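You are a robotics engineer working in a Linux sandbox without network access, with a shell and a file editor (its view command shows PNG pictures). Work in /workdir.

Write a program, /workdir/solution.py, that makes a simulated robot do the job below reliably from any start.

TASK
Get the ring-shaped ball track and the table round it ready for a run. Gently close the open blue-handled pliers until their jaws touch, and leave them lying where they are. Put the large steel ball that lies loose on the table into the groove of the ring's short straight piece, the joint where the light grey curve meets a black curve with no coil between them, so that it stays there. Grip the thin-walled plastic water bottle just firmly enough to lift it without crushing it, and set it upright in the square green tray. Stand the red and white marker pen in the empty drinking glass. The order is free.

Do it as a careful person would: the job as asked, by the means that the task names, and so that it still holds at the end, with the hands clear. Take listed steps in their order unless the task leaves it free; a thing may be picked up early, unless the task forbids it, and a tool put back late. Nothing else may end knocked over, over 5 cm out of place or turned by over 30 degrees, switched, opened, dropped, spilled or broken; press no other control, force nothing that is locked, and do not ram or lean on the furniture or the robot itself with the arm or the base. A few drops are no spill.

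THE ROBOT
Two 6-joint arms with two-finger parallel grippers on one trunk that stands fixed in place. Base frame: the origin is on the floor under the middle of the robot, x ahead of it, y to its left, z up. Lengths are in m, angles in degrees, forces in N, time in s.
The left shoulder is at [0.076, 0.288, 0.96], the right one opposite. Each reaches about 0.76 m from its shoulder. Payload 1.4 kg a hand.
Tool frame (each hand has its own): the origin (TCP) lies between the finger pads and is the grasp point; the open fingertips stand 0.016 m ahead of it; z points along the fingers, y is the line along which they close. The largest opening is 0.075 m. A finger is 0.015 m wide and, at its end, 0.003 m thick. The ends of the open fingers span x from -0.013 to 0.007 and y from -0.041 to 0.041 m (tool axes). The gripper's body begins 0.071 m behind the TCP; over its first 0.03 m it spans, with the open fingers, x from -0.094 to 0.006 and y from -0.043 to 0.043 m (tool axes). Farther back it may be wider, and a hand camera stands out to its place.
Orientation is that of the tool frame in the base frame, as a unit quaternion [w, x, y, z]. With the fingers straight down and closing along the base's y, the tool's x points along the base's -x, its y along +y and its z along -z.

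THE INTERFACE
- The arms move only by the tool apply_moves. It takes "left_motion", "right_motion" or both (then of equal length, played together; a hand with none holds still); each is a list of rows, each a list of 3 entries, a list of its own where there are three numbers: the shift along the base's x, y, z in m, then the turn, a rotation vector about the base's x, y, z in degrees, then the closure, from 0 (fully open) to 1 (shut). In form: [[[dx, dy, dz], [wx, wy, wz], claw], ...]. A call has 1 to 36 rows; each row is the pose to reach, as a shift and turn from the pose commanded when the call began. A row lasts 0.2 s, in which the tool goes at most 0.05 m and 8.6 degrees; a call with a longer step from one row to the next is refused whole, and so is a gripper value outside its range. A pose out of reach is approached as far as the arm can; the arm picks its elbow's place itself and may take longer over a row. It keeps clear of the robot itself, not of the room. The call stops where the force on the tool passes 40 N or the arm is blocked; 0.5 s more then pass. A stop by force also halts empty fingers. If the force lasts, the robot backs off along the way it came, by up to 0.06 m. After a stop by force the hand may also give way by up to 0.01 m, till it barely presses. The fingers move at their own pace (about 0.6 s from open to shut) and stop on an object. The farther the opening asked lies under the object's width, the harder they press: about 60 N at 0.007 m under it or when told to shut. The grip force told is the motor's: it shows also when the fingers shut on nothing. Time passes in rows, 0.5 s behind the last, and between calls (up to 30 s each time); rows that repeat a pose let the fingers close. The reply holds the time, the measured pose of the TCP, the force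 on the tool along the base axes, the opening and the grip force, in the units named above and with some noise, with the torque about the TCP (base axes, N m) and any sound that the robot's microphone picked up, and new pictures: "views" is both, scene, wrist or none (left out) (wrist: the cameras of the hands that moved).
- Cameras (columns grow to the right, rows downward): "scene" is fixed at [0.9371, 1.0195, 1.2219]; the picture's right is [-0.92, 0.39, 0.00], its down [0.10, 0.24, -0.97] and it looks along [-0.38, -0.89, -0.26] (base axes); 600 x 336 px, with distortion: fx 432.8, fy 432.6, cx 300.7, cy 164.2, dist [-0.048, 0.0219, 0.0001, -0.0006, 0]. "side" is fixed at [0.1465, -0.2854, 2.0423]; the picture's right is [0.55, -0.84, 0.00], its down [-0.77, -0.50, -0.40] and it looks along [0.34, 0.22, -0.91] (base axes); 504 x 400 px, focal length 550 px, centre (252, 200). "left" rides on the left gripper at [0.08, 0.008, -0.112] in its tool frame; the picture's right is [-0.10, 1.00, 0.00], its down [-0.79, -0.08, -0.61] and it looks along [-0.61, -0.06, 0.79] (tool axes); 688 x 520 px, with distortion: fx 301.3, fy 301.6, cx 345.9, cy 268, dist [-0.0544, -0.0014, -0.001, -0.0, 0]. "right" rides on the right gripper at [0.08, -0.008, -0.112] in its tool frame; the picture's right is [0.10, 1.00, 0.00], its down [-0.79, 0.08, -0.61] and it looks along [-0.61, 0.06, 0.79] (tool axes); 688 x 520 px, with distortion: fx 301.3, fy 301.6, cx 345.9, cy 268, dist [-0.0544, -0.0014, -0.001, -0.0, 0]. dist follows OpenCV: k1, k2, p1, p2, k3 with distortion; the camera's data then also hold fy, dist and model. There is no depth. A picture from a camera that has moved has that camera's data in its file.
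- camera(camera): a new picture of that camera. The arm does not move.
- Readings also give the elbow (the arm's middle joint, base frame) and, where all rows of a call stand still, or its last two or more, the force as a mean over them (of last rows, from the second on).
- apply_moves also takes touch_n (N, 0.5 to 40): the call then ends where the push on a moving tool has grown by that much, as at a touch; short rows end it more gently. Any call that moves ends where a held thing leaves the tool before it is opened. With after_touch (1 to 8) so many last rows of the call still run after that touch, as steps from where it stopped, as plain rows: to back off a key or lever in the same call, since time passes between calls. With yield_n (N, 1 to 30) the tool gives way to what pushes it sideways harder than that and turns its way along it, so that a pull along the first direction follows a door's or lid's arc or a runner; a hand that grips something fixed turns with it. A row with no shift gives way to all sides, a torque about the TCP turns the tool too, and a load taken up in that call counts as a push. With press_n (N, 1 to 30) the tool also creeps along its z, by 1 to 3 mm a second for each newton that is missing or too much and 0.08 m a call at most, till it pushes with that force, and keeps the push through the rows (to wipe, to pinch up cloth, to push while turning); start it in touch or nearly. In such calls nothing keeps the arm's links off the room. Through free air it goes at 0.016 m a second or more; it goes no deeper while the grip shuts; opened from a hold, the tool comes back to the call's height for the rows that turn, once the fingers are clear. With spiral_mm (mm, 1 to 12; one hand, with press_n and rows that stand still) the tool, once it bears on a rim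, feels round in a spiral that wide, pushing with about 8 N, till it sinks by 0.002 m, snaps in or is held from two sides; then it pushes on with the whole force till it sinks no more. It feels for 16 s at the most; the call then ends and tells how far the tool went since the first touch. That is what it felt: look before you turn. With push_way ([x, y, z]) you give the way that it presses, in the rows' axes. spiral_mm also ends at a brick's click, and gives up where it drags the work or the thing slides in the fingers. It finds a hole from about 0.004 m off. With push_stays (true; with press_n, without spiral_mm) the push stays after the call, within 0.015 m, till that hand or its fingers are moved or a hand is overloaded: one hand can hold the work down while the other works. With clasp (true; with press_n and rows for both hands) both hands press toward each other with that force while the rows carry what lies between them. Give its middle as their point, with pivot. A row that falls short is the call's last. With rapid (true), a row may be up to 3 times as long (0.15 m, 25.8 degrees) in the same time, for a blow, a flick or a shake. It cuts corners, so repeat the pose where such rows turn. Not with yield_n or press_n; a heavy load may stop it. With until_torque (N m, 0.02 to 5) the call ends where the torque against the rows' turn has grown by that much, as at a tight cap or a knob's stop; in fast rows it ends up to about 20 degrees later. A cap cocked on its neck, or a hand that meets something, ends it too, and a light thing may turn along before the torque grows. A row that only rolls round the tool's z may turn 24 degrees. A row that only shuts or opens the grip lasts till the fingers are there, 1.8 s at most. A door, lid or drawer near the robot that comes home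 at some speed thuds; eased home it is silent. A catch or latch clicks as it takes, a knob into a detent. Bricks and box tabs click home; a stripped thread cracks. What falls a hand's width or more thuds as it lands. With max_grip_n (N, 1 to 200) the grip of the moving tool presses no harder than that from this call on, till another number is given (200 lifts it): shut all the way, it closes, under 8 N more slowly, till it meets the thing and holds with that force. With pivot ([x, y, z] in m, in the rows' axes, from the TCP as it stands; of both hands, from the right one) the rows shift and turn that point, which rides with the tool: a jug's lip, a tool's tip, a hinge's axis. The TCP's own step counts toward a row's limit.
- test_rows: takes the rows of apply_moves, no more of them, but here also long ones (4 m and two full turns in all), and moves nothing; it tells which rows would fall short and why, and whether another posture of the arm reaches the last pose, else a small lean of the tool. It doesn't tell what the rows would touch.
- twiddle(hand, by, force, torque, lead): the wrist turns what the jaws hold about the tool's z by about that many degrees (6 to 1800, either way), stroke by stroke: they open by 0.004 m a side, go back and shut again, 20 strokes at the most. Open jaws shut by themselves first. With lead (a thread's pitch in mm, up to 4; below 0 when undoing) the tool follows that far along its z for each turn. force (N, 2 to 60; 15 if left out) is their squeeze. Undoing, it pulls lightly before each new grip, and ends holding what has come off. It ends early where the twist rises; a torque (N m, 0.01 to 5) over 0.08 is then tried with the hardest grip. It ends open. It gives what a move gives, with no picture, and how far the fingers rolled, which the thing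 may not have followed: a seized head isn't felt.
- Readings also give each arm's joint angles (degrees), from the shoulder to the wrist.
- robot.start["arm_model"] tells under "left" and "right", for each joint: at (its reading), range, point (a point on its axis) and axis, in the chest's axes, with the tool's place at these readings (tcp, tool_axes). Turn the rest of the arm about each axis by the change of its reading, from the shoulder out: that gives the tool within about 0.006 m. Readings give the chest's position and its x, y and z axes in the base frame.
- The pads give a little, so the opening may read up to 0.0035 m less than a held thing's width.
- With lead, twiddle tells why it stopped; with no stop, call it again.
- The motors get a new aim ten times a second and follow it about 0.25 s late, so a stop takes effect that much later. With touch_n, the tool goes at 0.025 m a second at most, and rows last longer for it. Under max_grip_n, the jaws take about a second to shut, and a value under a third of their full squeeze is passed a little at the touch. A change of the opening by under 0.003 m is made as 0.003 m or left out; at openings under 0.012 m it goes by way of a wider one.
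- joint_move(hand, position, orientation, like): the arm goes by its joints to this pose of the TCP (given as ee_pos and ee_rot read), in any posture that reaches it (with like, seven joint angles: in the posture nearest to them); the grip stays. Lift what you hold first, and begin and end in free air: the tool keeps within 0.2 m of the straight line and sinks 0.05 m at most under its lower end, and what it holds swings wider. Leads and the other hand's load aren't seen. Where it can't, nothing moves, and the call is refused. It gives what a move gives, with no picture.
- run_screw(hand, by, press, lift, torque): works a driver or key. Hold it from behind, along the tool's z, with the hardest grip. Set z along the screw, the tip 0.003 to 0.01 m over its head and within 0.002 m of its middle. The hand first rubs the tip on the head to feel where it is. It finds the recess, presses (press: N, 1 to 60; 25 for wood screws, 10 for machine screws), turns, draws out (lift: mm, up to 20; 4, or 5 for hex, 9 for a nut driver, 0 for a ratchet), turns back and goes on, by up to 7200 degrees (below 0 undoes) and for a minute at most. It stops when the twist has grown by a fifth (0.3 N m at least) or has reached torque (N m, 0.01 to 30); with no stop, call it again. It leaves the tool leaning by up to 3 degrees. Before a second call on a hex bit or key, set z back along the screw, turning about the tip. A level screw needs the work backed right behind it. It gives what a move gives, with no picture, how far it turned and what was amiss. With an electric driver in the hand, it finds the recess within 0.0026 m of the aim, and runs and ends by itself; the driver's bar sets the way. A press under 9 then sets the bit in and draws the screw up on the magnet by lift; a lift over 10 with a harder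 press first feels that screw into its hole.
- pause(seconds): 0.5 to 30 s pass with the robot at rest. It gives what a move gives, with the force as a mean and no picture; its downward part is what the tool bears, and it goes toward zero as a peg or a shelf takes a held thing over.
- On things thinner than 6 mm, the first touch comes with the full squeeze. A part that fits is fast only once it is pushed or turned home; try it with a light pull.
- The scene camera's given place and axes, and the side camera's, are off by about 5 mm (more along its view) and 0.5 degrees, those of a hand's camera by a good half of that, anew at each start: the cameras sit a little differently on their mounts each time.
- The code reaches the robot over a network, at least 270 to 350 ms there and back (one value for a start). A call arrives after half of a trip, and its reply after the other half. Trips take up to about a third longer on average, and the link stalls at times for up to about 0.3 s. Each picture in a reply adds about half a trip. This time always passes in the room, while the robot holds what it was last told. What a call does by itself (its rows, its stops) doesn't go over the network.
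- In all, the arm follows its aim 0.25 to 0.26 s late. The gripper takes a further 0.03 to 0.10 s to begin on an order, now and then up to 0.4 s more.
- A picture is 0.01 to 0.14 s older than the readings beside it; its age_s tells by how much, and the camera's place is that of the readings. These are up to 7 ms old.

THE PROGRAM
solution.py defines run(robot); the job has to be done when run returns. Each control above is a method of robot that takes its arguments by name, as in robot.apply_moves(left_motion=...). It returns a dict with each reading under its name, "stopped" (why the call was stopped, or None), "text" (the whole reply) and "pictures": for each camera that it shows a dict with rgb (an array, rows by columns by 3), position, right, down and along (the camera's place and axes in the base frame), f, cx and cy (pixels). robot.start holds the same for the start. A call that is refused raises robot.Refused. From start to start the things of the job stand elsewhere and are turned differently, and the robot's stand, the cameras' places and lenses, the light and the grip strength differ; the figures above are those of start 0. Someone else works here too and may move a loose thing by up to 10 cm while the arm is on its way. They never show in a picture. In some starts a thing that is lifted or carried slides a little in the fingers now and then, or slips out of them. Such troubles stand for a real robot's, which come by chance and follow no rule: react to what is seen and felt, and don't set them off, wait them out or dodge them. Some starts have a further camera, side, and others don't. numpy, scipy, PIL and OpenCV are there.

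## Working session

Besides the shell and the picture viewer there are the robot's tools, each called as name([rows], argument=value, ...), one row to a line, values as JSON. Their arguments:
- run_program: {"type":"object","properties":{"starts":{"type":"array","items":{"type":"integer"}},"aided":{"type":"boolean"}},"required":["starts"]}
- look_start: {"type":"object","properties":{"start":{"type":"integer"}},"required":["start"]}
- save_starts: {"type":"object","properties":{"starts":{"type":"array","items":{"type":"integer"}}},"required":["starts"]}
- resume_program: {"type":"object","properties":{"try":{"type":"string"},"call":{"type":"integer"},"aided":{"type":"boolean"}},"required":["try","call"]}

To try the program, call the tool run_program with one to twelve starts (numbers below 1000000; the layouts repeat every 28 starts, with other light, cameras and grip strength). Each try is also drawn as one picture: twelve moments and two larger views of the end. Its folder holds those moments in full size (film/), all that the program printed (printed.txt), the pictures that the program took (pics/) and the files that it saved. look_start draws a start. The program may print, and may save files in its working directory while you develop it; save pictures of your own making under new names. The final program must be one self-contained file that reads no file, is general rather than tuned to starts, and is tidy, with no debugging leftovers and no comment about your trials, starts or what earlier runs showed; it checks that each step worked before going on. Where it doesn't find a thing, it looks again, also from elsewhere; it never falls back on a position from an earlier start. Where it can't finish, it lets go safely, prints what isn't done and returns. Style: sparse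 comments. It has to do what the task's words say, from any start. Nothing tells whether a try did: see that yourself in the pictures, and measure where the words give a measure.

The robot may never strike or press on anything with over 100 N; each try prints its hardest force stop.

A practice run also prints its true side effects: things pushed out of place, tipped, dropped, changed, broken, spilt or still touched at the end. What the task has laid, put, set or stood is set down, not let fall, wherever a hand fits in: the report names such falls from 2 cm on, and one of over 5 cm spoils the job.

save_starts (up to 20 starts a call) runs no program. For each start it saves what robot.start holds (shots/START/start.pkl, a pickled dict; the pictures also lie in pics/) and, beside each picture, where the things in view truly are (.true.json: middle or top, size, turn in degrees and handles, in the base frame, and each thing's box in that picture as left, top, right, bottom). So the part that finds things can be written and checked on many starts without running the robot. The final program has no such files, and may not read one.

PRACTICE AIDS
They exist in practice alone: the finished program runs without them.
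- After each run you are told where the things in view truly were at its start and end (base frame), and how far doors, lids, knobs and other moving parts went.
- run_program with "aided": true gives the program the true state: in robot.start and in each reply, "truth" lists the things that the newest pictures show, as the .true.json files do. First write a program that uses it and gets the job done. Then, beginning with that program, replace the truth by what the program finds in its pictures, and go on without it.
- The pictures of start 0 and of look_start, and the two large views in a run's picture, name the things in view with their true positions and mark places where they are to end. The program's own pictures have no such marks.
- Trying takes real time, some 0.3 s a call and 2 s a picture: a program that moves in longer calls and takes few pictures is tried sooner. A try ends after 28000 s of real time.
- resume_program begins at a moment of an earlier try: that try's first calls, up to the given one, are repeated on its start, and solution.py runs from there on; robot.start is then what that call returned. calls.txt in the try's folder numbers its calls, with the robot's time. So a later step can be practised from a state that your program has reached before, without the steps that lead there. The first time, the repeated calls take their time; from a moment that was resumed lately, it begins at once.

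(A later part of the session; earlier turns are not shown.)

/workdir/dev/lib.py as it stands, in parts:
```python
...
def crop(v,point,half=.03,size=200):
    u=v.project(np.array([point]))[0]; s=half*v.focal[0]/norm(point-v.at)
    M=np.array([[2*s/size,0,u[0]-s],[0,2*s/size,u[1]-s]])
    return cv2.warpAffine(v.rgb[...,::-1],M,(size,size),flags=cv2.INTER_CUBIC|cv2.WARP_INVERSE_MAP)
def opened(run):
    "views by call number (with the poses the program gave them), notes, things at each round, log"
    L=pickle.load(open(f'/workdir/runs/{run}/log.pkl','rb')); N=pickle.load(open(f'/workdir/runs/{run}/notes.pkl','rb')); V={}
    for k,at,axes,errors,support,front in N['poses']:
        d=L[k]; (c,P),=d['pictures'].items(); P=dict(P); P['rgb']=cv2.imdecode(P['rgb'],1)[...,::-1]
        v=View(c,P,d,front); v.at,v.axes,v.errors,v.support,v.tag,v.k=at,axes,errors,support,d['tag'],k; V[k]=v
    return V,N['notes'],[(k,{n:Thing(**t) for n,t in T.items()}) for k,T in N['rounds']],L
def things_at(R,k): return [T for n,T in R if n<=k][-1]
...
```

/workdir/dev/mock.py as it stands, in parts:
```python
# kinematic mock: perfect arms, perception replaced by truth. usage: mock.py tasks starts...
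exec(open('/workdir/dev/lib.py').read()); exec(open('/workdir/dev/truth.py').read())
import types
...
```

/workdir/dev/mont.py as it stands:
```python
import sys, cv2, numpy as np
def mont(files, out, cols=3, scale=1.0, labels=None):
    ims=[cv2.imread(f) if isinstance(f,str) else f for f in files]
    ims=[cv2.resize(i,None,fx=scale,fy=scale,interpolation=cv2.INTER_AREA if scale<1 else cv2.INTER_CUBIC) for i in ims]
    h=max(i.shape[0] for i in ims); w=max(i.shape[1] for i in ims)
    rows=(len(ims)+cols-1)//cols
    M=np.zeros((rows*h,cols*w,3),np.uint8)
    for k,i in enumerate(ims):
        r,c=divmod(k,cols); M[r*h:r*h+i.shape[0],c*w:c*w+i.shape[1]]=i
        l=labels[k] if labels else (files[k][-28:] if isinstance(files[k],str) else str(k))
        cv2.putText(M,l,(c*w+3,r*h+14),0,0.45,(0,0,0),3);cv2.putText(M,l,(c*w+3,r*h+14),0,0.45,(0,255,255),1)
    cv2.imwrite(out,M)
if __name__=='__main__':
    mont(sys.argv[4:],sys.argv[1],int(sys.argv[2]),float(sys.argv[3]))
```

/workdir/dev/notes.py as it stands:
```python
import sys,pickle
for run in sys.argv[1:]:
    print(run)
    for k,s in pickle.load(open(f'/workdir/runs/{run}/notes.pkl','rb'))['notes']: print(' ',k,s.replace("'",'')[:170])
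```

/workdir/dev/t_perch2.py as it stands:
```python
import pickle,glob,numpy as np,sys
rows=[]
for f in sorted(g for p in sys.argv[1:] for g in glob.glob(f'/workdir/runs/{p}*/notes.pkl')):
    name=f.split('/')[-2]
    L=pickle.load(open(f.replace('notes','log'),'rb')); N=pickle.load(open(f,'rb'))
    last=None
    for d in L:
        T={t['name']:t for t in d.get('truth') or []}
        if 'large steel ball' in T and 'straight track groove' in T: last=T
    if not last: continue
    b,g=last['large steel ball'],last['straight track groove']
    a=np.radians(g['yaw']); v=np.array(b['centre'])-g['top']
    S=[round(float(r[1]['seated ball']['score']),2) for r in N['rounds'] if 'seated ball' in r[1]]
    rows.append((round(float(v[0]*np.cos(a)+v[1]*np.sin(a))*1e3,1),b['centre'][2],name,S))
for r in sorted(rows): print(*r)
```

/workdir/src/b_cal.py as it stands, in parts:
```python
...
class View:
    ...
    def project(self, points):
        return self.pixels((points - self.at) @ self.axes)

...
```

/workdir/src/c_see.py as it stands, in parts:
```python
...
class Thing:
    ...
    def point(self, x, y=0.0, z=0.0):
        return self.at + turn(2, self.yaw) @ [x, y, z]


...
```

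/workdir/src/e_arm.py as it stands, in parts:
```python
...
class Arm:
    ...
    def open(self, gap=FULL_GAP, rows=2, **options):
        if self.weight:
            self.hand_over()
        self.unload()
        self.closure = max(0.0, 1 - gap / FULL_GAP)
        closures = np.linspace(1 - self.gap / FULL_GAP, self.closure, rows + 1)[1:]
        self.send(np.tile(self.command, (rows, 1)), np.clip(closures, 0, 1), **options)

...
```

run_program(starts=[272104,798506,284791,57238,137488,277072,433651,519810,962632,785843,354030,283549], aided=true)

```text
start 272104: the program ran to its end; ended at 1057 s after 428 calls; force stops 0; side effects: none; picture: runs/035_start272104/film.png
truly, at the start (base frame, m): pliers handle middle [0.409, -0.009, 0.755], turned to 25.0 degrees (shut 0.0, open 30.0); large steel ball middle [0.569, 0.082, 0.759], turned 27.0 degrees; straight track groove top [0.655, 0.192, 0.791], turned -10.0 degrees; water bottle middle [0.74, -0.22, 0.856], turned -77.0 degrees; pin tray top [0.601, -0.163, 0.752], turned -135.0 degrees; marker pen middle [0.638, -0.028, 0.759], turned 108.0 degrees; rinsing glass middle [0.769, 0.03, 0.796], turned -38.0 degrees; pin tray middle [0.601, -0.163, 0.76], turned -135.0 degrees; long-nose pliers middle [0.446, 0.021, 0.755], turned -45.0 degrees; lid middle [0.74, -0.22, 0.96], turned -78.0 degrees; speckled track curve middle [0.554, 0.266, 0.787], turned -135.0 degrees
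truly, at the end (base frame, m): pliers handle middle [0.407, 0.003, 0.755], turned to -0.0 degrees (shut 0.0, open 30.0); large steel ball middle [0.658, 0.191, 0.809], turned 46.0 degrees; straight track groove top [0.655, 0.191, 0.791], turned -10.0 degrees; water bottle middle [0.597, -0.161, 0.858], turned -79.0 degrees; pin tray top [0.601, -0.163, 0.752], turned -135.0 degrees; marker pen middle [0.749, 0.032, 0.827], turned 160.0 degrees; rinsing glass middle [0.769, 0.03, 0.796], turned -37.0 degrees; coil lead middle [0.483, 0.424, 0.796]; taped coil middle [0.517, 0.4, 0.789], turned -98.0 degrees; sensor wire middle [0.581, 0.366, 0.791]; speckled track curve middle [0.554, 0.266, 0.787], turned -135.0 degrees; lid middle [0.597, -0.161, 0.962], turned -79.0 degrees; sensor wire middle [0.46, 0.597, 0.754]; sensor wire middle [0.468, 0.597, 0.755]; coil lead middle [0.489, 0.61, 0.754]; coil lead middle [0.478, 0.617, 0.752]
truly, parts that move: pliers handle turns from 0 (shut) to 30 (open) degrees: 25 at the start, -0 to 25 on the way, -0 at the end; tare button slides from 0 (shut) to 2 (open) mm: -0 at the start, -0 to -0 on the way, -0 at the end; scale power button slides from 0 (shut) to 2 (open) mm: -0 at the start, -0 to -0 on the way, -0 at the end
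317    turn_pen True
429 all done
stops []
t 1057.0

start 798506: the program ran to its end; ended at 870 s after 338 calls; force stops 0; side effects: none; picture: runs/035_start798506/film.png
truly, at the start (base frame, m): pliers handle middle [0.339, -0.009, 0.755], turned to 25.0 degrees (shut 0.0, open 30.0); large steel ball middle [0.5, 0.095, 0.759], turned -144.0 degrees; straight track groove top [0.584, 0.192, 0.791], turned -10.0 degrees; water bottle middle [0.668, -0.209, 0.856], turned -46.0 degrees; pin tray top [0.53, -0.163, 0.752], turned -135.0 degrees; marker pen middle [0.474, 0.036, 0.759], turned -46.0 degrees; rinsing glass middle [0.598, 0.04, 0.796], turned -179.0 degrees; pin tray middle [0.53, -0.163, 0.76], turned -135.0 degrees; lid middle [0.668, -0.209, 0.96], turned -46.0 degrees; long-nose pliers middle [0.375, 0.021, 0.755], turned -45.0 degrees; speckled track curve middle [0.483, 0.266, 0.787], turned -135.0 degrees; steel ball middle [0.443, 0.376, 0.798], turned -135.0 degrees; coil lead middle [0.412, 0.424, 0.796]; taped coil middle [0.446, 0.4, 0.789], turned -98.0 degrees; straight track piece middle [0.583, 0.187, 0.781], turned -10.0 degrees; sensor wire middle [0.51, 0.366, 0.791]
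truly, at the end (base frame, m): pliers handle middle [0.338, 0.004, 0.755], turned to -0.0 degrees (shut 0.0, open 30.0); large steel ball middle [0.589, 0.187, 0.809], turned -32.0 degrees; straight track groove top [0.583, 0.187, 0.791], turned -10.0 degrees; water bottle middle [0.529, -0.169, 0.858], turned -47.0 degrees; pin tray top [0.53, -0.163, 0.752], turned -135.0 degrees; marker pen middle [0.619, 0.045, 0.828], turned -172.0 degrees; rinsing glass middle [0.598, 0.04, 0.796], turned -179.0 degrees; coil lead middle [0.412, 0.424, 0.796]; steel ball middle [0.443, 0.376, 0.798], turned -135.0 degrees; taped coil middle [0.446, 0.4, 0.789], turned -98.0 degrees; sensor wire middle [0.511, 0.379, 0.792]; sensor wire middle [0.51, 0.366, 0.791]; lid middle [0.529, -0.169, 0.962], turned -47.0 degrees; speckled track curve middle [0.483, 0.266, 0.787], turned -135.0 degrees; charcoal track curve middle [0.525, 0.519, 0.783], turned -135.0 degrees; sensor wire middle [0.39, 0.597, 0.754]
truly, parts that move: pliers handle turns from 0 (shut) to 30 (open) degrees: 25 at the start, -0 to 25 on the way, -0 at the end; tare button slides from 0 (shut) to 2 (open) mm: -0 at the start, -0 to -0 on the way, -0 at the end; scale power button slides from 0 (shut) to 2 (open) mm: -0 at the start, -0 to -0 on the way, -0 at the end
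339 all done
stops []
t 869.7

start 284791: the program ran to its end; ended at 1007 s after 404 calls; force stops 0; side effects: none; picture: runs/035_start284791/film.png
truly, at the start (base frame, m): pliers handle middle [0.445, -0.044, 0.755], turned to 25.0 degrees (shut 0.0, open 30.0); large steel ball middle [0.569, 0.059, 0.759], turned 5.0 degrees; straight track groove top [0.69, 0.156, 0.791], turned -10.0 degrees; water bottle middle [0.798, -0.12, 0.856], turned 150.0 degrees; pin tray top [0.636, -0.198, 0.752], turned -135.0 degrees; marker pen middle [0.578, -0.11, 0.759], turned -156.0 degrees; rinsing glass middle [0.703, -0.001, 0.796], turned -139.0 degrees; coil lead middle [0.519, 0.388, 0.796]; steel ball middle [0.549, 0.341, 0.798], turned -135.0 degrees; taped coil middle [0.552, 0.365, 0.789], turned -98.0 degrees; long-nose pliers middle [0.481, -0.014, 0.755], turned -45.0 degrees; speckled track curve middle [0.589, 0.231, 0.787], turned -135.0 degrees; sensor wire middle [0.616, 0.331, 0.791]; sensor wire middle [0.617, 0.344, 0.792]; sensor wire middle [0.496, 0.562, 0.754]; sensor wire middle [0.504, 0.562, 0.755]
truly, at the end (base frame, m): pliers handle middle [0.445, -0.029, 0.755], turned to -0.0 degrees (shut 0.0, open 30.0); large steel ball middle [0.694, 0.154, 0.809], turned 19.0 degrees; straight track groove top [0.69, 0.153, 0.791], turned -10.0 degrees; water bottle middle [0.635, -0.194, 0.858], turned 150.0 degrees; pin tray top [0.636, -0.198, 0.752], turned -135.0 degrees; marker pen middle [0.722, -0.012, 0.828], turned 157.0 degrees; rinsing glass middle [0.703, -0.001, 0.796], turned -139.0 degrees; coil lead middle [0.519, 0.388, 0.796]; taped coil middle [0.552, 0.365, 0.789], turned -98.0 degrees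; lid middle [0.635, -0.194, 0.962], turned 150.0 degrees; sensor wire middle [0.496, 0.562, 0.754]; sensor wire middle [0.504, 0.562, 0.755]; coil lead middle [0.513, 0.582, 0.752]; coil lead middle [0.524, 0.575, 0.754]; speckled track curve middle [0.589, 0.231, 0.787], turned -135.0 degrees; charcoal track curve middle [0.631, 0.483, 0.783], turned -135.0 degrees
truly, parts that move: pliers handle turns from 0 (shut) to 30 (open) degrees: 25 at the start, -0 to 25 on the way, -0 at the end; tare button slides from 0 (shut) to 2 (open) mm: -0 at the start, -0 to -0 on the way, -0 at the end; scale power button slides from 0 (shut) to 2 (open) mm: -0 at the start, -0 to -0 on the way, -0 at the end
293    turn_pen True
405 all done
stops []
t 1007.3

start 57238: the program ran to its end; ended at 990 s after 409 calls; force stops 0; side effects: none; picture: runs/035_start57238/film.png
truly, at the start (base frame, m): pliers handle middle [0.445, -0.044, 0.755], turned to 25.0 degrees (shut 0.0, open 30.0); large steel ball middle [0.598, 0.08, 0.759], turned 31.0 degrees; straight track groove top [0.69, 0.156, 0.791], turned -10.0 degrees; water bottle middle [0.752, -0.082, 0.856], turned 12.0 degrees; pin tray top [0.636, -0.198, 0.752], turned -135.0 degrees; marker pen middle [0.603, -0.047, 0.759], turned 132.0 degrees; rinsing glass middle [0.672, -0.008, 0.796], turned 27.0 degrees; coil lead middle [0.519, 0.388, 0.796]; steel ball middle [0.549, 0.341, 0.798], turned -135.0 degrees; taped coil middle [0.552, 0.365, 0.789], turned -98.0 degrees; long-nose pliers middle [0.481, -0.014, 0.755], turned -45.0 degrees; speckled track curve middle [0.589, 0.231, 0.787], turned -135.0 degrees; sensor wire middle [0.616, 0.331, 0.791]; sensor wire middle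 [0.617, 0.344, 0.792]; sensor wire middle [0.496, 0.562, 0.754]; sensor wire middle [0.504, 0.562, 0.755]
truly, at the end (base frame, m): pliers handle middle [0.444, -0.034, 0.755], turned to -0.0 degrees (shut 0.0, open 30.0); large steel ball middle [0.693, 0.153, 0.809], turned 33.0 degrees; straight track groove top [0.69, 0.153, 0.791], turned -10.0 degrees; water bottle middle [0.635, -0.202, 0.858], turned 11.0 degrees; pin tray top [0.636, -0.198, 0.752], turned -135.0 degrees; marker pen middle [0.684, -0.005, 0.822], turned 31.0 degrees; rinsing glass middle [0.672, -0.008, 0.796], turned 27.0 degrees; steel ball middle [0.549, 0.341, 0.798], turned -135.0 degrees; taped coil middle [0.552, 0.365, 0.789], turned -98.0 degrees; sensor wire middle [0.496, 0.562, 0.754]; sensor wire middle [0.504, 0.562, 0.755]; lid middle [0.635, -0.202, 0.962], turned 11.0 degrees; sensor wire middle [0.617, 0.344, 0.792]; coil lead middle [0.513, 0.582, 0.752]; coil lead middle [0.524, 0.575, 0.754]; sensor wire middle [0.616, 0.331, 0.791]
truly, parts that move: pliers handle turns from 0 (shut) to 30 (open) degrees: 25 at the start, -0 to 25 on the way, -0 at the end; tare button slides from 0 (shut) to 2 (open) mm: -0 at the start, -0 to -0 on the way, -0 at the end; scale power button slides from 0 (shut) to 2 (open) mm: -0 at the start, -0 to -0 on the way, -0 at the end
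297    doubt pen True
297 stand the pen in the glass: no pen at the known place
410 all done
stops []
t 989.8

start 137488: the program ran to its end; ended at 900 s after 355 calls; force stops 0; side effects: none; picture: runs/035_start137488/film.png
truly, at the start (base frame, m): pliers handle middle [0.374, 0.027, 0.755], turned to 25.0 degrees (shut 0.0, open 30.0); large steel ball middle [0.501, 0.125, 0.759], turned 57.0 degrees; straight track groove top [0.62, 0.227, 0.791], turned -10.0 degrees; water bottle middle [0.694, -0.019, 0.856], turned -94.0 degrees; pin tray top [0.566, -0.127, 0.752], turned -135.0 degrees; marker pen middle [0.425, -0.052, 0.759], turned -36.0 degrees; rinsing glass middle [0.582, 0.054, 0.796], turned -122.0 degrees; pin tray middle [0.566, -0.127, 0.76], turned -135.0 degrees; long-nose pliers middle [0.41, 0.057, 0.755], turned -45.0 degrees; speckled track curve middle [0.518, 0.301, 0.787], turned -135.0 degrees; lid middle [0.694, -0.019, 0.96], turned -94.0 degrees; steel ball middle [0.478, 0.411, 0.798], turned -135.0 degrees
truly, at the end (base frame, m): pliers handle middle [0.373, 0.038, 0.755], turned to -0.0 degrees (shut 0.0, open 30.0); large steel ball middle [0.623, 0.225, 0.809], turned -46.0 degrees; straight track groove top [0.619, 0.225, 0.791], turned -10.0 degrees; water bottle middle [0.565, -0.126, 0.858], turned -93.0 degrees; pin tray top [0.566, -0.127, 0.752], turned -135.0 degrees; marker pen middle [0.586, 0.066, 0.821], turned -120.0 degrees; rinsing glass middle [0.582, 0.054, 0.796], turned -122.0 degrees; coil lead middle [0.448, 0.459, 0.796]; steel ball middle [0.478, 0.411, 0.798], turned -135.0 degrees; taped coil middle [0.482, 0.435, 0.789], turned -98.0 degrees; sensor wire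 middle [0.545, 0.402, 0.791]; sensor wire middle [0.546, 0.414, 0.792]; speckled track curve middle [0.518, 0.301, 0.787], turned -135.0 degrees; lid middle [0.565, -0.126, 0.962], turned -93.0 degrees; sensor wire middle [0.425, 0.632, 0.754]; jumper wire middle [0.621, 0.421, 0.796]
truly, parts that move: pliers handle turns from 0 (shut) to 30 (open) degrees: 25 at the start, -0 to 25 on the way, -0 at the end; tare button slides from 0 (shut) to 2 (open) mm: -0 at the start, -0 to -0 on the way, -0 at the end; scale power button slides from 0 (shut) to 2 (open) mm: -0 at the start, -0 to -0 on the way, -0 at the end
356 all done
stops []
t 900.0

start 277072: the program ran to its end; ended at 1016 s after 410 calls; force stops 0; side effects: none; picture: runs/035_start277072/film.png
truly, at the start (base frame, m): pliers handle middle [0.445, -0.044, 0.755], turned to 25.0 degrees (shut 0.0, open 30.0); large steel ball middle [0.627, 0.062, 0.759], turned 177.0 degrees; straight track groove top [0.69, 0.156, 0.791], turned -10.0 degrees; water bottle middle [0.742, -0.103, 0.856], turned 26.0 degrees; pin tray top [0.636, -0.198, 0.752], turned -135.0 degrees; marker pen middle [0.499, -0.145, 0.759], turned 137.0 degrees; rinsing glass middle [0.706, 0.021, 0.796], turned 36.0 degrees; long-nose pliers middle [0.481, -0.014, 0.755], turned -45.0 degrees; speckled track curve middle [0.589, 0.231, 0.787], turned -135.0 degrees
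truly, at the end (base frame, m): pliers handle middle [0.445, -0.035, 0.755], turned to -0.0 degrees (shut 0.0, open 30.0); large steel ball middle [0.692, 0.157, 0.809], turned -162.0 degrees; straight track groove top [0.69, 0.156, 0.791], turned -10.0 degrees; water bottle middle [0.633, -0.199, 0.858], turned 25.0 degrees; pin tray top [0.636, -0.198, 0.752], turned -135.0 degrees; marker pen middle [0.711, 0.027, 0.829], turned 25.0 degrees; rinsing glass middle [0.706, 0.021, 0.796], turned 36.0 degrees; taped coil middle [0.552, 0.365, 0.789], turned -98.0 degrees; sensor wire middle [0.496, 0.562, 0.754]; sensor wire middle [0.504, 0.562, 0.755]; lid middle [0.633, -0.199, 0.962], turned 25.0 degrees; coil lead middle [0.513, 0.582, 0.752]; coil lead middle [0.524, 0.575, 0.754]; speckled track curve middle [0.589, 0.231, 0.787], turned -135.0 degrees; charcoal track curve middle [0.631, 0.483, 0.783], turned -135.0 degrees; jumper wire middle [0.692, 0.35, 0.796]
truly, parts that move: pliers handle turns from 0 (shut) to 30 (open) degrees: 25 at the start, -0 to 25 on the way, -0 at the end; tare button slides from 0 (shut) to 2 (open) mm: -0 at the start, -0 to -0 on the way, -0 at the end; scale power button slides from 0 (shut) to 2 (open) mm: -0 at the start, -0 to -0 on the way, -0 at the end
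295    doubt pen True
295 stand the pen in the glass: no pen at the known place
411 all done
stops []
t 1015.5

start 433651: the program ran to its end; ended at 1074 s after 439 calls; force stops 0; side effects: none; picture: runs/035_start433651/film.png
truly, at the start (base frame, m): pliers handle middle [0.374, 0.027, 0.755], turned to 25.0 degrees (shut 0.0, open 30.0); large steel ball middle [0.506, 0.136, 0.759], turned -124.0 degrees; straight track groove top [0.62, 0.227, 0.791], turned -10.0 degrees; water bottle middle [0.723, -0.129, 0.856], turned 16.0 degrees; pin tray top [0.566, -0.127, 0.752], turned -135.0 degrees; marker pen middle [0.524, -0.029, 0.759], turned 30.0 degrees; rinsing glass middle [0.595, 0.082, 0.796], turned 150.0 degrees; pin tray middle [0.566, -0.127, 0.76], turned -135.0 degrees; long-nose pliers middle [0.41, 0.057, 0.755], turned -45.0 degrees; lid middle [0.723, -0.129, 0.96], turned 16.0 degrees; speckled track curve middle [0.518, 0.301, 0.787], turned -135.0 degrees; steel ball middle [0.478, 0.411, 0.798], turned -135.0 degrees
truly, at the end (base frame, m): pliers handle middle [0.374, 0.037, 0.755], turned to -0.0 degrees (shut 0.0, open 30.0); large steel ball middle [0.624, 0.225, 0.809], turned 123.0 degrees; straight track groove top [0.62, 0.224, 0.791], turned -10.0 degrees; water bottle middle [0.567, -0.131, 0.858], turned 20.0 degrees; pin tray top [0.566, -0.127, 0.752], turned -135.0 degrees; marker pen middle [0.604, 0.076, 0.829], turned -138.0 degrees; rinsing glass middle [0.595, 0.082, 0.796], turned 150.0 degrees; coil lead middle [0.448, 0.459, 0.796]; steel ball middle [0.478, 0.411, 0.798], turned -135.0 degrees; taped coil middle [0.482, 0.435, 0.789], turned -98.0 degrees; sensor wire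 middle [0.545, 0.402, 0.791]; sensor wire middle [0.546, 0.414, 0.792]; speckled track curve middle [0.518, 0.301, 0.787], turned -135.0 degrees; lid middle [0.567, -0.131, 0.962], turned 20.0 degrees; sensor wire middle [0.425, 0.632, 0.754]; sensor wire middle [0.433, 0.632, 0.755]
truly, parts that move: pliers handle turns from 0 (shut) to 30 (open) degrees: 25 at the start, -0 to 25 on the way, -0 at the end; tare button slides from 0 (shut) to 2 (open) mm: -0 at the start, -0 to -0 on the way, -0 at the end; scale power button slides from 0 (shut) to 2 (open) mm: -0 at the start, -0 to -0 on the way, -0 at the end
315 stand the pen in the glass: the pen slipped out
440 all done
stops [(314, 'held thing l')]
t 1073.4

start 519810: the program ran to its end; ended at 1104 s after 439 calls; force stops 0; side effects: none; picture: runs/035_start519810/film.png
truly, at the start (base frame, m): pliers handle middle [0.409, -0.009, 0.755], turned to 25.0 degrees (shut 0.0, open 30.0); large steel ball middle [0.554, 0.071, 0.759], turned 120.0 degrees; straight track groove top [0.655, 0.192, 0.791], turned -10.0 degrees; water bottle middle [0.739, -0.131, 0.856], turned 170.0 degrees; pin tray top [0.601, -0.163, 0.752], turned -135.0 degrees; marker pen middle [0.577, -0.061, 0.759], turned 44.0 degrees; rinsing glass middle [0.776, -0.006, 0.796], turned 155.0 degrees; long-nose pliers middle [0.446, 0.021, 0.755], turned -45.0 degrees; speckled track curve middle [0.554, 0.266, 0.787], turned -135.0 degrees; pin tray middle [0.601, -0.163, 0.76], turned -135.0 degrees
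truly, at the end (base frame, m): pliers handle middle [0.41, 0.002, 0.755], turned to -0.0 degrees (shut 0.0, open 30.0); large steel ball middle [0.663, 0.19, 0.809], turned 142.0 degrees; straight track groove top [0.655, 0.191, 0.791], turned -10.0 degrees; water bottle middle [0.6, -0.162, 0.858], turned 170.0 degrees; pin tray top [0.601, -0.163, 0.752], turned -135.0 degrees; marker pen middle [0.758, 0.001, 0.825], turned -26.0 degrees; rinsing glass middle [0.776, -0.006, 0.796], turned 155.0 degrees; coil lead middle [0.483, 0.424, 0.796]; steel ball middle [0.514, 0.376, 0.798], turned -135.0 degrees; taped coil middle [0.517, 0.4, 0.789], turned -98.0 degrees; sensor wire middle [0.581, 0.379, 0.792]; sensor wire middle [0.581, 0.366, 0.791]; speckled track curve middle [0.554, 0.266, 0.787], turned -135.0 degrees; sensor wire middle [0.46, 0.597, 0.754]; sensor wire middle [0.468, 0.597, 0.755]; lid middle [0.6, -0.162, 0.962], turned 170.0 degrees
truly, parts that move: pliers handle turns from 0 (shut) to 30 (open) degrees: 25 at the start, -0 to 25 on the way, -0 at the end; tare button slides from 0 (shut) to 2 (open) mm: -0 at the start, -0 to -0 on the way, -0 at the end; scale power button slides from 0 (shut) to 2 (open) mm: -0 at the start, -0 to -0 on the way, -0 at the end
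310    turn_pen True
440 all done
stops []
t 1104.2

start 962632: the program ran to its end; ended at 1035 s after 404 calls; force stops 0; side effects: none; picture: runs/035_start962632/film.png
truly, at the start (base frame, m): pliers handle middle [0.409, -0.009, 0.755], turned to 25.0 degrees (shut 0.0, open 30.0); large steel ball middle [0.583, 0.123, 0.759], turned 36.0 degrees; straight track groove top [0.655, 0.192, 0.791], turned -10.0 degrees; water bottle middle [0.725, -0.03, 0.856], turned -107.0 degrees; pin tray top [0.601, -0.163, 0.752], turned -135.0 degrees; marker pen middle [0.533, -0.099, 0.759], turned 52.0 degrees; rinsing glass middle [0.614, 0.008, 0.796], turned -43.0 degrees; long-nose pliers middle [0.446, 0.021, 0.755], turned -45.0 degrees; speckled track curve middle [0.554, 0.266, 0.787], turned -135.0 degrees; pin tray middle [0.601, -0.163, 0.76], turned -135.0 degrees
truly, at the end (base frame, m): pliers handle middle [0.409, 0.003, 0.755], turned to -0.0 degrees (shut 0.0, open 30.0); large steel ball middle [0.66, 0.19, 0.809], turned 12.0 degrees; straight track groove top [0.655, 0.19, 0.791], turned -10.0 degrees; water bottle middle [0.599, -0.164, 0.858], turned -108.0 degrees; pin tray top [0.601, -0.163, 0.752], turned -135.0 degrees; marker pen middle [0.624, 0.002, 0.821], turned 137.0 degrees; rinsing glass middle [0.614, 0.008, 0.796], turned -43.0 degrees; coil lead middle [0.483, 0.424, 0.796]; steel ball middle [0.514, 0.376, 0.798], turned -135.0 degrees; taped coil middle [0.517, 0.4, 0.789], turned -98.0 degrees; lid middle [0.599, -0.164, 0.962], turned -108.0 degrees; speckled track curve middle [0.554, 0.266, 0.787], turned -135.0 degrees; sensor wire middle [0.46, 0.597, 0.754]; sensor wire middle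 [0.468, 0.597, 0.755]; coil lead middle [0.489, 0.61, 0.754]; coil lead middle [0.478, 0.617, 0.752]
truly, parts that move: pliers handle turns from 0 (shut) to 30 (open) degrees: 25 at the start, -0 to 25 on the way, -0 at the end; tare button slides from 0 (shut) to 2 (open) mm: -0 at the start, -0 to -0 on the way, -0 at the end; scale power button slides from 0 (shut) to 2 (open) mm: -0 at the start, -0 to -0 on the way, -0 at the end
299    turn_pen True
405 all done
stops []
t 1034.3

start 785843: the program ran to its end; ended at 1341 s after 530 calls; force stops 0; side effects: none; picture: runs/035_start785843/film.png
truly, at the start (base frame, m): pliers handle middle [0.409, -0.079, 0.755], turned to 25.0 degrees (shut 0.0, open 30.0); large steel ball middle [0.564, 0.035, 0.759], turned 165.0 degrees; straight track groove top [0.655, 0.121, 0.791], turned -10.0 degrees; water bottle middle [0.809, -0.229, 0.856], turned 51.0 degrees; pin tray top [0.601, -0.233, 0.752], turned -135.0 degrees; marker pen middle [0.59, -0.06, 0.759], turned 33.0 degrees; rinsing glass middle [0.733, -0.156, 0.796], turned 97.0 degrees; coil lead middle [0.483, 0.353, 0.796]; steel ball middle [0.514, 0.305, 0.798], turned -135.0 degrees; taped coil middle [0.517, 0.329, 0.789], turned -98.0 degrees; sensor wire middle [0.581, 0.296, 0.791]; sensor wire middle [0.581, 0.308, 0.792]; speckled track curve middle [0.554, 0.195, 0.787], turned -135.0 degrees; sensor wire middle [0.46, 0.526, 0.754]; charcoal track curve middle [0.596, 0.448, 0.783], turned -135.0 degrees; sensor wire middle [0.468, 0.526, 0.755]
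truly, at the end (base frame, m): pliers handle middle [0.409, -0.069, 0.755], turned to -0.0 degrees (shut 0.0, open 30.0); large steel ball middle [0.658, 0.119, 0.809], turned -172.0 degrees; straight track groove top [0.655, 0.118, 0.791], turned -10.0 degrees; water bottle middle [0.602, -0.233, 0.858], turned 82.0 degrees; pin tray top [0.601, -0.233, 0.752], turned -135.0 degrees; marker pen middle [0.739, -0.154, 0.829], turned -35.0 degrees; rinsing glass middle [0.733, -0.156, 0.796], turned 97.0 degrees; taped coil middle [0.517, 0.329, 0.789], turned -98.0 degrees; lid middle [0.602, -0.233, 0.962], turned 82.0 degrees; sensor wire middle [0.46, 0.526, 0.754]; sensor wire middle [0.468, 0.526, 0.755]; coil lead middle [0.478, 0.546, 0.752]; coil lead middle [0.489, 0.539, 0.754]; sensor wire middle [0.581, 0.308, 0.792]; sensor wire middle [0.581, 0.296, 0.791]; charcoal track curve middle [0.596, 0.448, 0.783], turned -135.0 degrees
truly, parts that move: pliers handle turns from 0 (shut) to 30 (open) degrees: 25 at the start, -0 to 25 on the way, -0 at the end; tare button slides from 0 (shut) to 2 (open) mm: -0 at the start, -0 to -0 on the way, -0 at the end; scale power button slides from 0 (shut) to 2 (open) mm: -0 at the start, -0 to -0 on the way, -0 at the end
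237    fetch_bottle True
369    turn_pen True
417 stand the pen in the glass: the pen slipped out
531 all done
stops [(416, 'held thing l')]
t 1341.1

start 354030: the program ran to its end; ended at 888 s after 351 calls; force stops 0; side effects: none; picture: runs/035_start354030/film.png
truly, at the start (base frame, m): pliers handle middle [0.339, -0.009, 0.755], turned to 25.0 degrees (shut 0.0, open 30.0); large steel ball middle [0.476, 0.078, 0.759], turned -71.0 degrees; straight track groove top [0.584, 0.192, 0.791], turned -10.0 degrees; water bottle middle [0.75, -0.098, 0.856], turned -53.0 degrees; pin tray top [0.53, -0.163, 0.752], turned -135.0 degrees; marker pen middle [0.445, -0.064, 0.759], turned -135.0 degrees; rinsing glass middle [0.555, 0.043, 0.796], turned 175.0 degrees; long-nose pliers middle [0.375, 0.021, 0.755], turned -45.0 degrees; speckled track curve middle [0.483, 0.266, 0.787], turned -135.0 degrees; pin tray middle [0.53, -0.163, 0.76], turned -135.0 degrees; steel ball middle [0.443, 0.376, 0.798], turned -135.0 degrees; coil lead middle [0.412, 0.424, 0.796]; taped coil middle [0.446, 0.4, 0.789], turned -98.0 degrees; straight track piece middle [0.583, 0.187, 0.781], turned -10.0 degrees; sensor wire middle [0.51, 0.366, 0.791]; sensor wire middle [0.511, 0.379, 0.792]
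truly, at the end (base frame, m): pliers handle middle [0.339, 0.003, 0.755], turned to -0.0 degrees (shut 0.0, open 30.0); large steel ball middle [0.587, 0.193, 0.809], turned -53.0 degrees; straight track groove top [0.584, 0.192, 0.791], turned -10.0 degrees; water bottle middle [0.529, -0.16, 0.858], turned -59.0 degrees; pin tray top [0.53, -0.162, 0.752], turned -135.0 degrees; marker pen middle [0.575, 0.039, 0.827], turned -6.0 degrees; rinsing glass middle [0.555, 0.043, 0.796], turned 175.0 degrees; coil lead middle [0.412, 0.424, 0.796]; steel ball middle [0.443, 0.376, 0.798], turned -135.0 degrees; taped coil middle [0.446, 0.4, 0.789], turned -98.0 degrees; sensor wire middle [0.511, 0.379, 0.792]; sensor wire middle [0.51, 0.366, 0.791]; lid middle [0.529, -0.16, 0.962], turned -59.0 degrees; speckled track curve middle [0.483, 0.266, 0.787], turned -135.0 degrees; sensor wire middle [0.39, 0.597, 0.754]; charcoal track curve middle [0.525, 0.519, 0.783], turned -135.0 degrees
truly, parts that move: pliers handle turns from 0 (shut) to 30 (open) degrees: 25 at the start, -0 to 25 on the way, -0 at the end; tare button slides from 0 (shut) to 2 (open) mm: -0 at the start, -0 to -0 on the way, -0 at the end; scale power button slides from 0 (shut) to 2 (open) mm: -0 at the start, -0 to -0 on the way, -0 at the end
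352 all done
stops []
t 887.9

start 283549: the program ran to its end; ended at 1588 s after 606 calls; force stops 0; side effects: none; picture: runs/035_start283549/film.png
truly, at the start (base frame, m): pliers handle middle [0.409, -0.009, 0.755], turned to 25.0 degrees (shut 0.0, open 30.0); large steel ball middle [0.542, 0.092, 0.759], turned -178.0 degrees; straight track groove top [0.655, 0.192, 0.791], turned -10.0 degrees; water bottle middle [0.772, 0.001, 0.856], turned 172.0 degrees; pin tray top [0.601, -0.163, 0.752], turned -135.0 degrees; marker pen middle [0.516, -0.064, 0.759], turned -135.0 degrees; rinsing glass middle [0.631, 0.052, 0.796], turned 21.0 degrees; coil lead middle [0.483, 0.424, 0.796]; steel ball middle [0.514, 0.376, 0.798], turned -135.0 degrees; taped coil middle [0.517, 0.4, 0.789], turned -98.0 degrees; speckled track curve middle [0.554, 0.266, 0.787], turned -135.0 degrees; long-nose pliers middle [0.446, 0.021, 0.755], turned -45.0 degrees; sensor wire middle [0.581, 0.366, 0.791]; sensor wire middle [0.581, 0.379, 0.792]; jumper wire middle [0.656, 0.385, 0.796]; sensor wire middle [0.46, 0.597, 0.754]
truly, at the end (base frame, m): pliers handle middle [0.409, 0.001, 0.755], turned to -0.0 degrees (shut 0.0, open 30.0); large steel ball middle [0.66, 0.192, 0.809], turned -157.0 degrees; straight track groove top [0.655, 0.192, 0.791], turned -10.0 degrees; water bottle middle [0.602, -0.162, 0.858], turned 161.0 degrees; pin tray top [0.602, -0.162, 0.752], turned -135.0 degrees; marker pen middle [0.652, 0.047, 0.828], turned -19.0 degrees; rinsing glass middle [0.631, 0.052, 0.796], turned 21.0 degrees; coil lead middle [0.483, 0.424, 0.796]; steel ball middle [0.514, 0.376, 0.798], turned -135.0 degrees;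 taped coil middle [0.517, 0.4, 0.789], turned -98.0 degrees; speckled track curve middle [0.554, 0.266, 0.787], turned -135.0 degrees; lid middle [0.602, -0.162, 0.962], turned 161.0 degrees; sensor wire middle [0.46, 0.597, 0.754]; sensor wire middle [0.468, 0.597, 0.755]; coil lead middle [0.489, 0.61, 0.754]; coil lead middle [0.478, 0.617, 0.752]
truly, parts that move: pliers handle turns from 0 (shut) to 30 (open) degrees: 25 at the start, -0 to 25 on the way, -0 at the end; tare button slides from 0 (shut) to 2 (open) mm: -0 at the start, -0 to -0 on the way, -0 at the end; scale power button slides from 0 (shut) to 2 (open) mm: -0 at the start, -0 to -0 on the way, -0 at the end
222    fetch_bottle True
303 put the ball in the groove: no ball in sight
410 set the bottle in the tray: the bottle slipped out
607 all done
stops [(409, 'held thing l')]
t 1587.8
```

```bash
cd /workdir; export OMP_NUM_THREADS=1; timeout 550 python3 dev/t_perch2.py 035; python3 dev/notes.py 035_start283549 | cut -c1-200
```

```text
1.8 0.809 035_start277072 [0.81, 0.82, 0.86, 0.83]
2.8 0.809 035_start354030 [0.94, 0.95, 0.95]
2.8 0.809 035_start785843 [0.82, 0.78, 0.79, 0.79, 0.82, 0.8]
3.0 0.809 035_start272104 [0.75, 0.75, 0.78, 0.79]
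3.0 0.809 035_start57238 [0.8, 0.81, 0.8, 0.82]
3.8 0.809 035_start284791 [0.68, 0.62, 0.68, 0.67]
3.8 0.809 035_start433651 [0.9, 0.93, 0.89, 0.91]
3.9 0.809 035_start137488 [0.95, 0.95, 0.95]
4.9 0.809 035_start283549 [0.95, 0.6, 0.95, 0.95]
4.9 0.809 035_start962632 [0.8, 0.83, 0.84, 0.85]
5.9 0.809 035_start798506 [0.79, 0.81, 0.79]
8.1 0.809 035_start519810 [0.86, 0.85, 0.86, 0.85]
035_start283549
  52 support 886 table 0.7498 [[-0.2, -0.1, 0.5, -0.4, -0.6, 2.1], [0.3, -0.0, 0.4, 2.9, -1.8, 0.1]]
  80 round {ring: 0.85, tray: 0.57, bottle: 0.67, glass: 0.77, pen: 0.77, pliers: 0.57, ball: 0.75} open 24
  80 > close_pliers
  84    close pliers 0.72 [0. 0.] 0.0
  94    close pliers 0.72 [ 0.8 -1.6] 0.0
  133 round {ring: 0.85, tray: 0.58, bottle: 0.67, glass: 0.77, pen: 0.77, pliers: 0.55, ball: 0.75} open -2
  133 > seat_ball
  137    close ball 0.77 [ 0.8 -1.6] 0.0
  141    close ball 0.7 [ 3.2 -1.6] 0.0
  193 round {ring: 0.86, tray: 0.58, bottle: 0.67, glass: 0.79, pen: 0.76, pliers: 0.56, seated b: 0.95} open -2
  193 > move_bottle
  222    fetch_bottle True
  303 round {ring: 0.63, tray: 0.57, bottle: 0.67, glass: 0.78, pen: 0.77, pliers: 0.55} open -2
  303 > seat_ball
  303 put the ball in the groove: no ball in sight
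  381 round {ring: 0.64, tray: 0.58, bottle: 0.67, glass: 0.78, pen: 0.76, pliers: 0.56} open -2
  381 > move_bottle
  410 set the bottle in the tray: the bottle slipped out
  447 round {ring: 0.66, tray: 0.57, bottle: 0.67, glass: 0.78, pen: 0.76, pliers: 0.55, seated b: 0.6} open -2
  447 > move_bottle
  527 round {ring: 0.86, tray: 0.44, bottle: 0.72, glass: 0.77, pen: 0.77, pliers: 0.55, seated b: 0.95} open -2
  527 > stand_pen
  533    close pen 0.82 [-0.3  0.4] -2.0
  543    close pen 0.82 [-0.4  0.4] 2.0
  562    close glass 0.56 [0.  1.6] 0.0
  607 round {ring: 0.86, tray: 0.44, bottle: 0.71, glass: 0.67, standing: 0.61, pliers: 0.57, seated b: 0.95} open -2
  607 all done
```

```bash
cd /workdir && cat > /tmp/t.py <<'E'
exec(open('/workdir/dev/lib.py').read())
V,N,R,L=opened('035_start283549')
T=things_at(R,303); ring=things_at(R,193)['ring']
print(ring.at,ring.yaw,T['ring'].at,T['ring'].yaw,T['bottle'].at)
ims=[]
for k,v in V.items():
    if 222<k<=303 and v.tag=='round':
        u=v.project(np.array([ring.point(.005,0,.06)]))[0]
        if 0<u[0]<688 and 0<u[1]<520:
            im=crop(v,ring.point(.005,0,.06),.09,220); cv2.putText(im,f'{k}{v.hand[0]}',(3,14),0,.5,(0,0,255),1); ims.append(im)
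while len(ims)%6: ims.append(ims[0]*0)
cv2.imwrite('/tmp/o.png',np.vstack([np.hstack(ims[i:i+6]) for i in range(0,len(ims),6)]))
E
OMP_NUM_THREADS=1 python3 /tmp/t.py
```

```text
[0.6588 0.1938 0.7498] 350.0 [0.615  0.2016 0.7498] 333.0 [0.5745 0.1239 0.7498]
```

View /tmp/o.png

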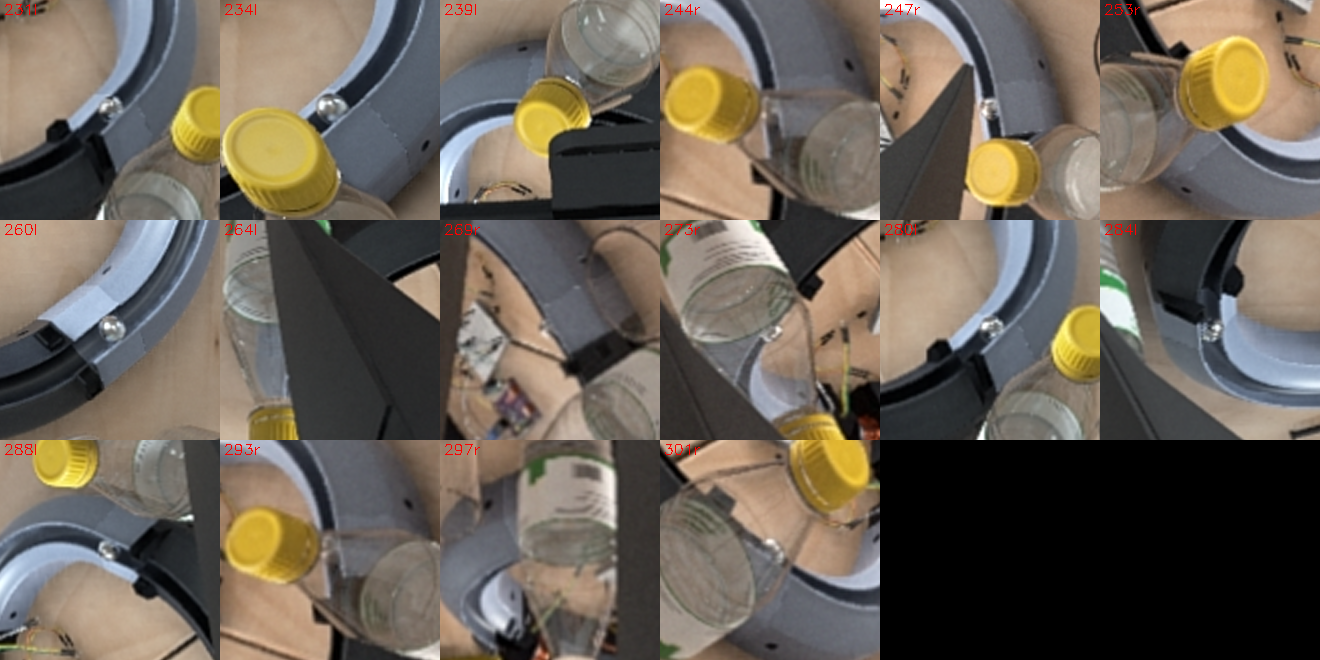

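```bash
cd /workdir && sed -n 1,100p src/b_cal.py; cat dev/ed.py
```

```text
# ---------------------------------------------------------------- cameras and calibration

CAMERA_AT = {h: np.array([0.08, 0.008 * SIDE[h], -0.1112]) for h in HANDS}
FINGERTIPS = np.array([[0.0056, -0.0395, 0.0153], [0.0056, 0.0395, 0.0153]])
# Errors of an arm: joint offsets (degrees), the camera mount's turn (degrees) and shift (mm), the give of
# shoulder, elbow and wrist under their own weight (degrees per N m), and the tool's shift at WORK_POSE (mm).
ARM_USUAL = np.r_[np.zeros(12), 0.03, 0.08, 0.25, np.zeros(3)]
ARM_SPREAD = np.array([0.6, 0.6, 0.8, 3.5, 2.0, 3.5, 0.3, 0.3, 0.3, 3.0, 3.0, 3.0, 0.03, 0.08, 0.15, 6.0, 6.0, 6.0])
WORK_POSE = np.array([15.0, 50, 85, 30, 0, 0])
POSTURE_SPREAD = np.r_[0.2, 0.2, 0.2, 0.4, 0.4, 0.4, np.full(9, 1e-4), 1.5, 1.5, 1.5]
PICTURE_SPREAD = np.array([0.0015] * 3 + [0.0004] * 3)


def joint_error(errors, q):
    shoulder, elbow, pitch = np.moveaxis(np.radians(q[..., 1:4]), -1, 0)
    on_wrist = 1.3 * np.sin(shoulder + elbow + pitch) * np.cos(np.radians(q[..., 4]))
    on_elbow = on_wrist + 4.4 * np.sin(shoulder + elbow - 0.24)
    on_shoulder = on_elbow + 7.8 * np.sin(shoulder)
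    error = np.broadcast_to(errors[:6], q.shape).copy()
    error[..., 1:4] += errors[12:15] * np.stack([on_shoulder, on_elbow, on_wrist], -1)
    return error


def mirrored(hand, q):
    return np.asarray(q, float) * [-SIDE[hand], 1, 1, 1, -SIDE[hand], -SIDE[hand]]


def base_shift(hand, errors):
    q = mirrored(hand, WORK_POSE)
    return errors[15:] / 1000 + forward(hand, q)[0] - forward(hand, q + joint_error(errors, q))[0]


def true_pose(hand, errors, q):
    p, r = forward(hand, q + joint_error(errors, q))
    return p + base_shift(hand, errors), r


class View:
    """A hand camera's picture with the pose it was taken from."""

    def __init__(self, hand, picture, reading, in_front=()):
        self.hand = hand
        self.rgb = np.ascontiguousarray(picture["rgb"])
        self.size = self.rgb.shape[1::-1]
        self.focal = np.array([picture["f"], picture.get("fy", picture["f"])])
        self.centre = np.array([picture["cx"], picture["cy"]])
        self.dist = np.array(picture.get("dist", np.zeros(5)), float)
        self.joints = from_reading(hand, reading[hand + "_joint angles"])
        self.gap = reading[hand + "_finger_gap"]
        read_axes = rotmat(rotvec(np.stack([picture[k] for k in ("right", "down", "along")], 1)))
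        self.mount = forward(hand, self.joints)[1].T @ read_axes
        self.in_front = in_front
        self.cache = {}
        self.place(ARM_USUAL)

    def place(self, errors):
        self.errors = errors
        self.at, self.axes = self.pose_with(errors)

    def pose_with(self, errors):
        p, r = true_pose(self.hand, errors, self.joints)
        return p + r @ (CAMERA_AT[self.hand] + errors[9:12] / 1000), r @ rotmat(np.radians(errors[6:9])) @ self.mount

    def pixels_on_tool(self, errors, points):
        p, r = true_pose(self.hand, errors, self.joints)
        at, axes = self.pose_with(errors)
        return self.pixels((p + points @ r.T - at) @ axes)

    def pixels(self, local):
        depth = np.maximum(local[..., 2], 1e-4)
        x, y = local[..., 0] / depth, local[..., 1] / depth
        k1, k2, p1, p2, k3 = self.dist
        r2 = np.minimum(x * x + y * y, 3.2)
        gain = 1 + r2 * (k1 + r2 * (k2 + r2 * k3))
        u = x * gain + 2 * p1 * x * y + p2 * (r2 + 2 * x * x)
        v = y * gain + 2 * p2 * x * y + p1 * (r2 + 2 * y * y)
        pixels = np.stack([u, v], -1) * self.focal + self.centre
        return np.where((x * x + y * y < 3.2)[..., None], pixels, -999.0)

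    def project(self, points):
        return self.pixels((points - self.at) @ self.axes)

    def local_rays(self, pixels):
        matrix = np.array([[self.focal[0], 0, self.centre[0]], [0, self.focal[1], self.centre[1]], [0, 0, 1]])
        flat = cv2.undistortPoints(np.asarray(pixels, float).reshape(-1, 1, 2), matrix, self.dist)[:, 0]
        return unit(np.c_[flat, np.ones(len(flat))])

    def layer(self, make):
        if make not in self.cache:
            self.cache[make] = make(self)
        return self.cache[make]


def hand_parts(gap):
    """Corner points, in the tool frame, of convex pieces that cover what a hand's camera sees of it."""
    profile = np.array([[0.007, 0.016, 0.003], [-0.009, 0.016, 0.003], [0.007, -0.056, 0.028],
                        [-0.05, -0.056, 0.028], [-0.088, -0.056, 0.006], [0.007, -0.066, 0.028]])
    parts = [grid([-0.094, 0.006], [-0.05, 0.05], [-0.062, -0.1])]
def sub(f,a,b):
    p='/workdir/src/'+f; s=open(p).read(); assert s.count(a)==1,(f,s.count(a),a[:60]); open(p,'w').write(s.replace(a,b))
def redef(f,name,new):
    import re
    p='/workdir/src/'+f; s=open(p).read(); m=re.search(r'^( *)def '+name+r'\(',s,re.M); ind=m.group(1)
    e=re.compile(r'\n+(?= {0,%d}\S)'%len(ind)).search(s,s.index('\n',m.end())); end=e.start() if e else len(s.rstrip())
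    open(p,'w').write(s[:m.start()]+new.strip('\n')+s[end:])
```

```bash
cd /workdir && sed -n 100,135p src/b_cal.py
```

```text
    parts = [grid([-0.094, 0.006], [-0.05, 0.05], [-0.062, -0.1])]
    for side in (-1, 1):
        parts.append(np.array([[x, side * (gap / 2 + k * t), z] for x, z, t in profile for k in (0, 1)]))
        parts.append(grid([-0.09, 0.007], [side * (gap / 2 + 0.028), 0], [-0.057, -0.07]))
    return parts


def unhidden(view):
    """1 where the picture is clear of the robot and what it holds."""
    mask = np.ones(view.size[::-1], np.uint8)
    for part in hand_parts(view.gap):
        pixels = view.pixels_on_tool(view.errors, part)
        cv2.fillConvexPoly(mask, cv2.convexHull(pixels[pixels[:, 0] > -900].round().astype(np.int32)), 0)
    for ball in view.in_front:
        local = (ball[:3] - view.at) @ view.axes
        rim = view.pixels(local + ball[3] * circle(1, 8) @ np.linalg.svd(local[None])[2][1:])
        if (rim[:, 0] > -900).sum() > 2:
            cv2.fillConvexPoly(mask, cv2.convexHull(rim[rim[:, 0] > -900].round().astype(np.int32)), 0)
    return cv2.erode(mask, np.ones((7, 7), np.uint8))


def find_fingertips(views):
    """Pixels of the two open fingertips: the hand is what stays dark in all its pictures."""
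    steady = np.percentile([v.rgb.max(2) for v in views], 70, axis=0).astype(np.float32)
    tips = []
    for guess in views[0].pixels_on_tool(ARM_USUAL, FINGERTIPS):
        x, y = np.round(guess).astype(int) - [32, 30]
        patch = cv2.resize(steady[y:y + 72, x:x + 64], None, fx=4, fy=4, interpolation=cv2.INTER_CUBIC)
        dark = patch < (np.percentile(patch[-24:], 10) + np.median(patch[:100])) / 2
        count, labels = cv2.connectedComponents(dark.astype(np.uint8))
        at_foot = np.bincount(labels[-1], minlength=count + 1)[1:]
        rows, columns = np.nonzero(labels == at_foot.argmax() + 1)
        if len(rows) < 500 or rows.min() < 3:
            return None
        top = rows <= np.sort(rows)[40] + 16
        tips.append(np.array([columns[top].mean(), rows[top].mean()]) / 4 - 0.375 + [x, y])
```

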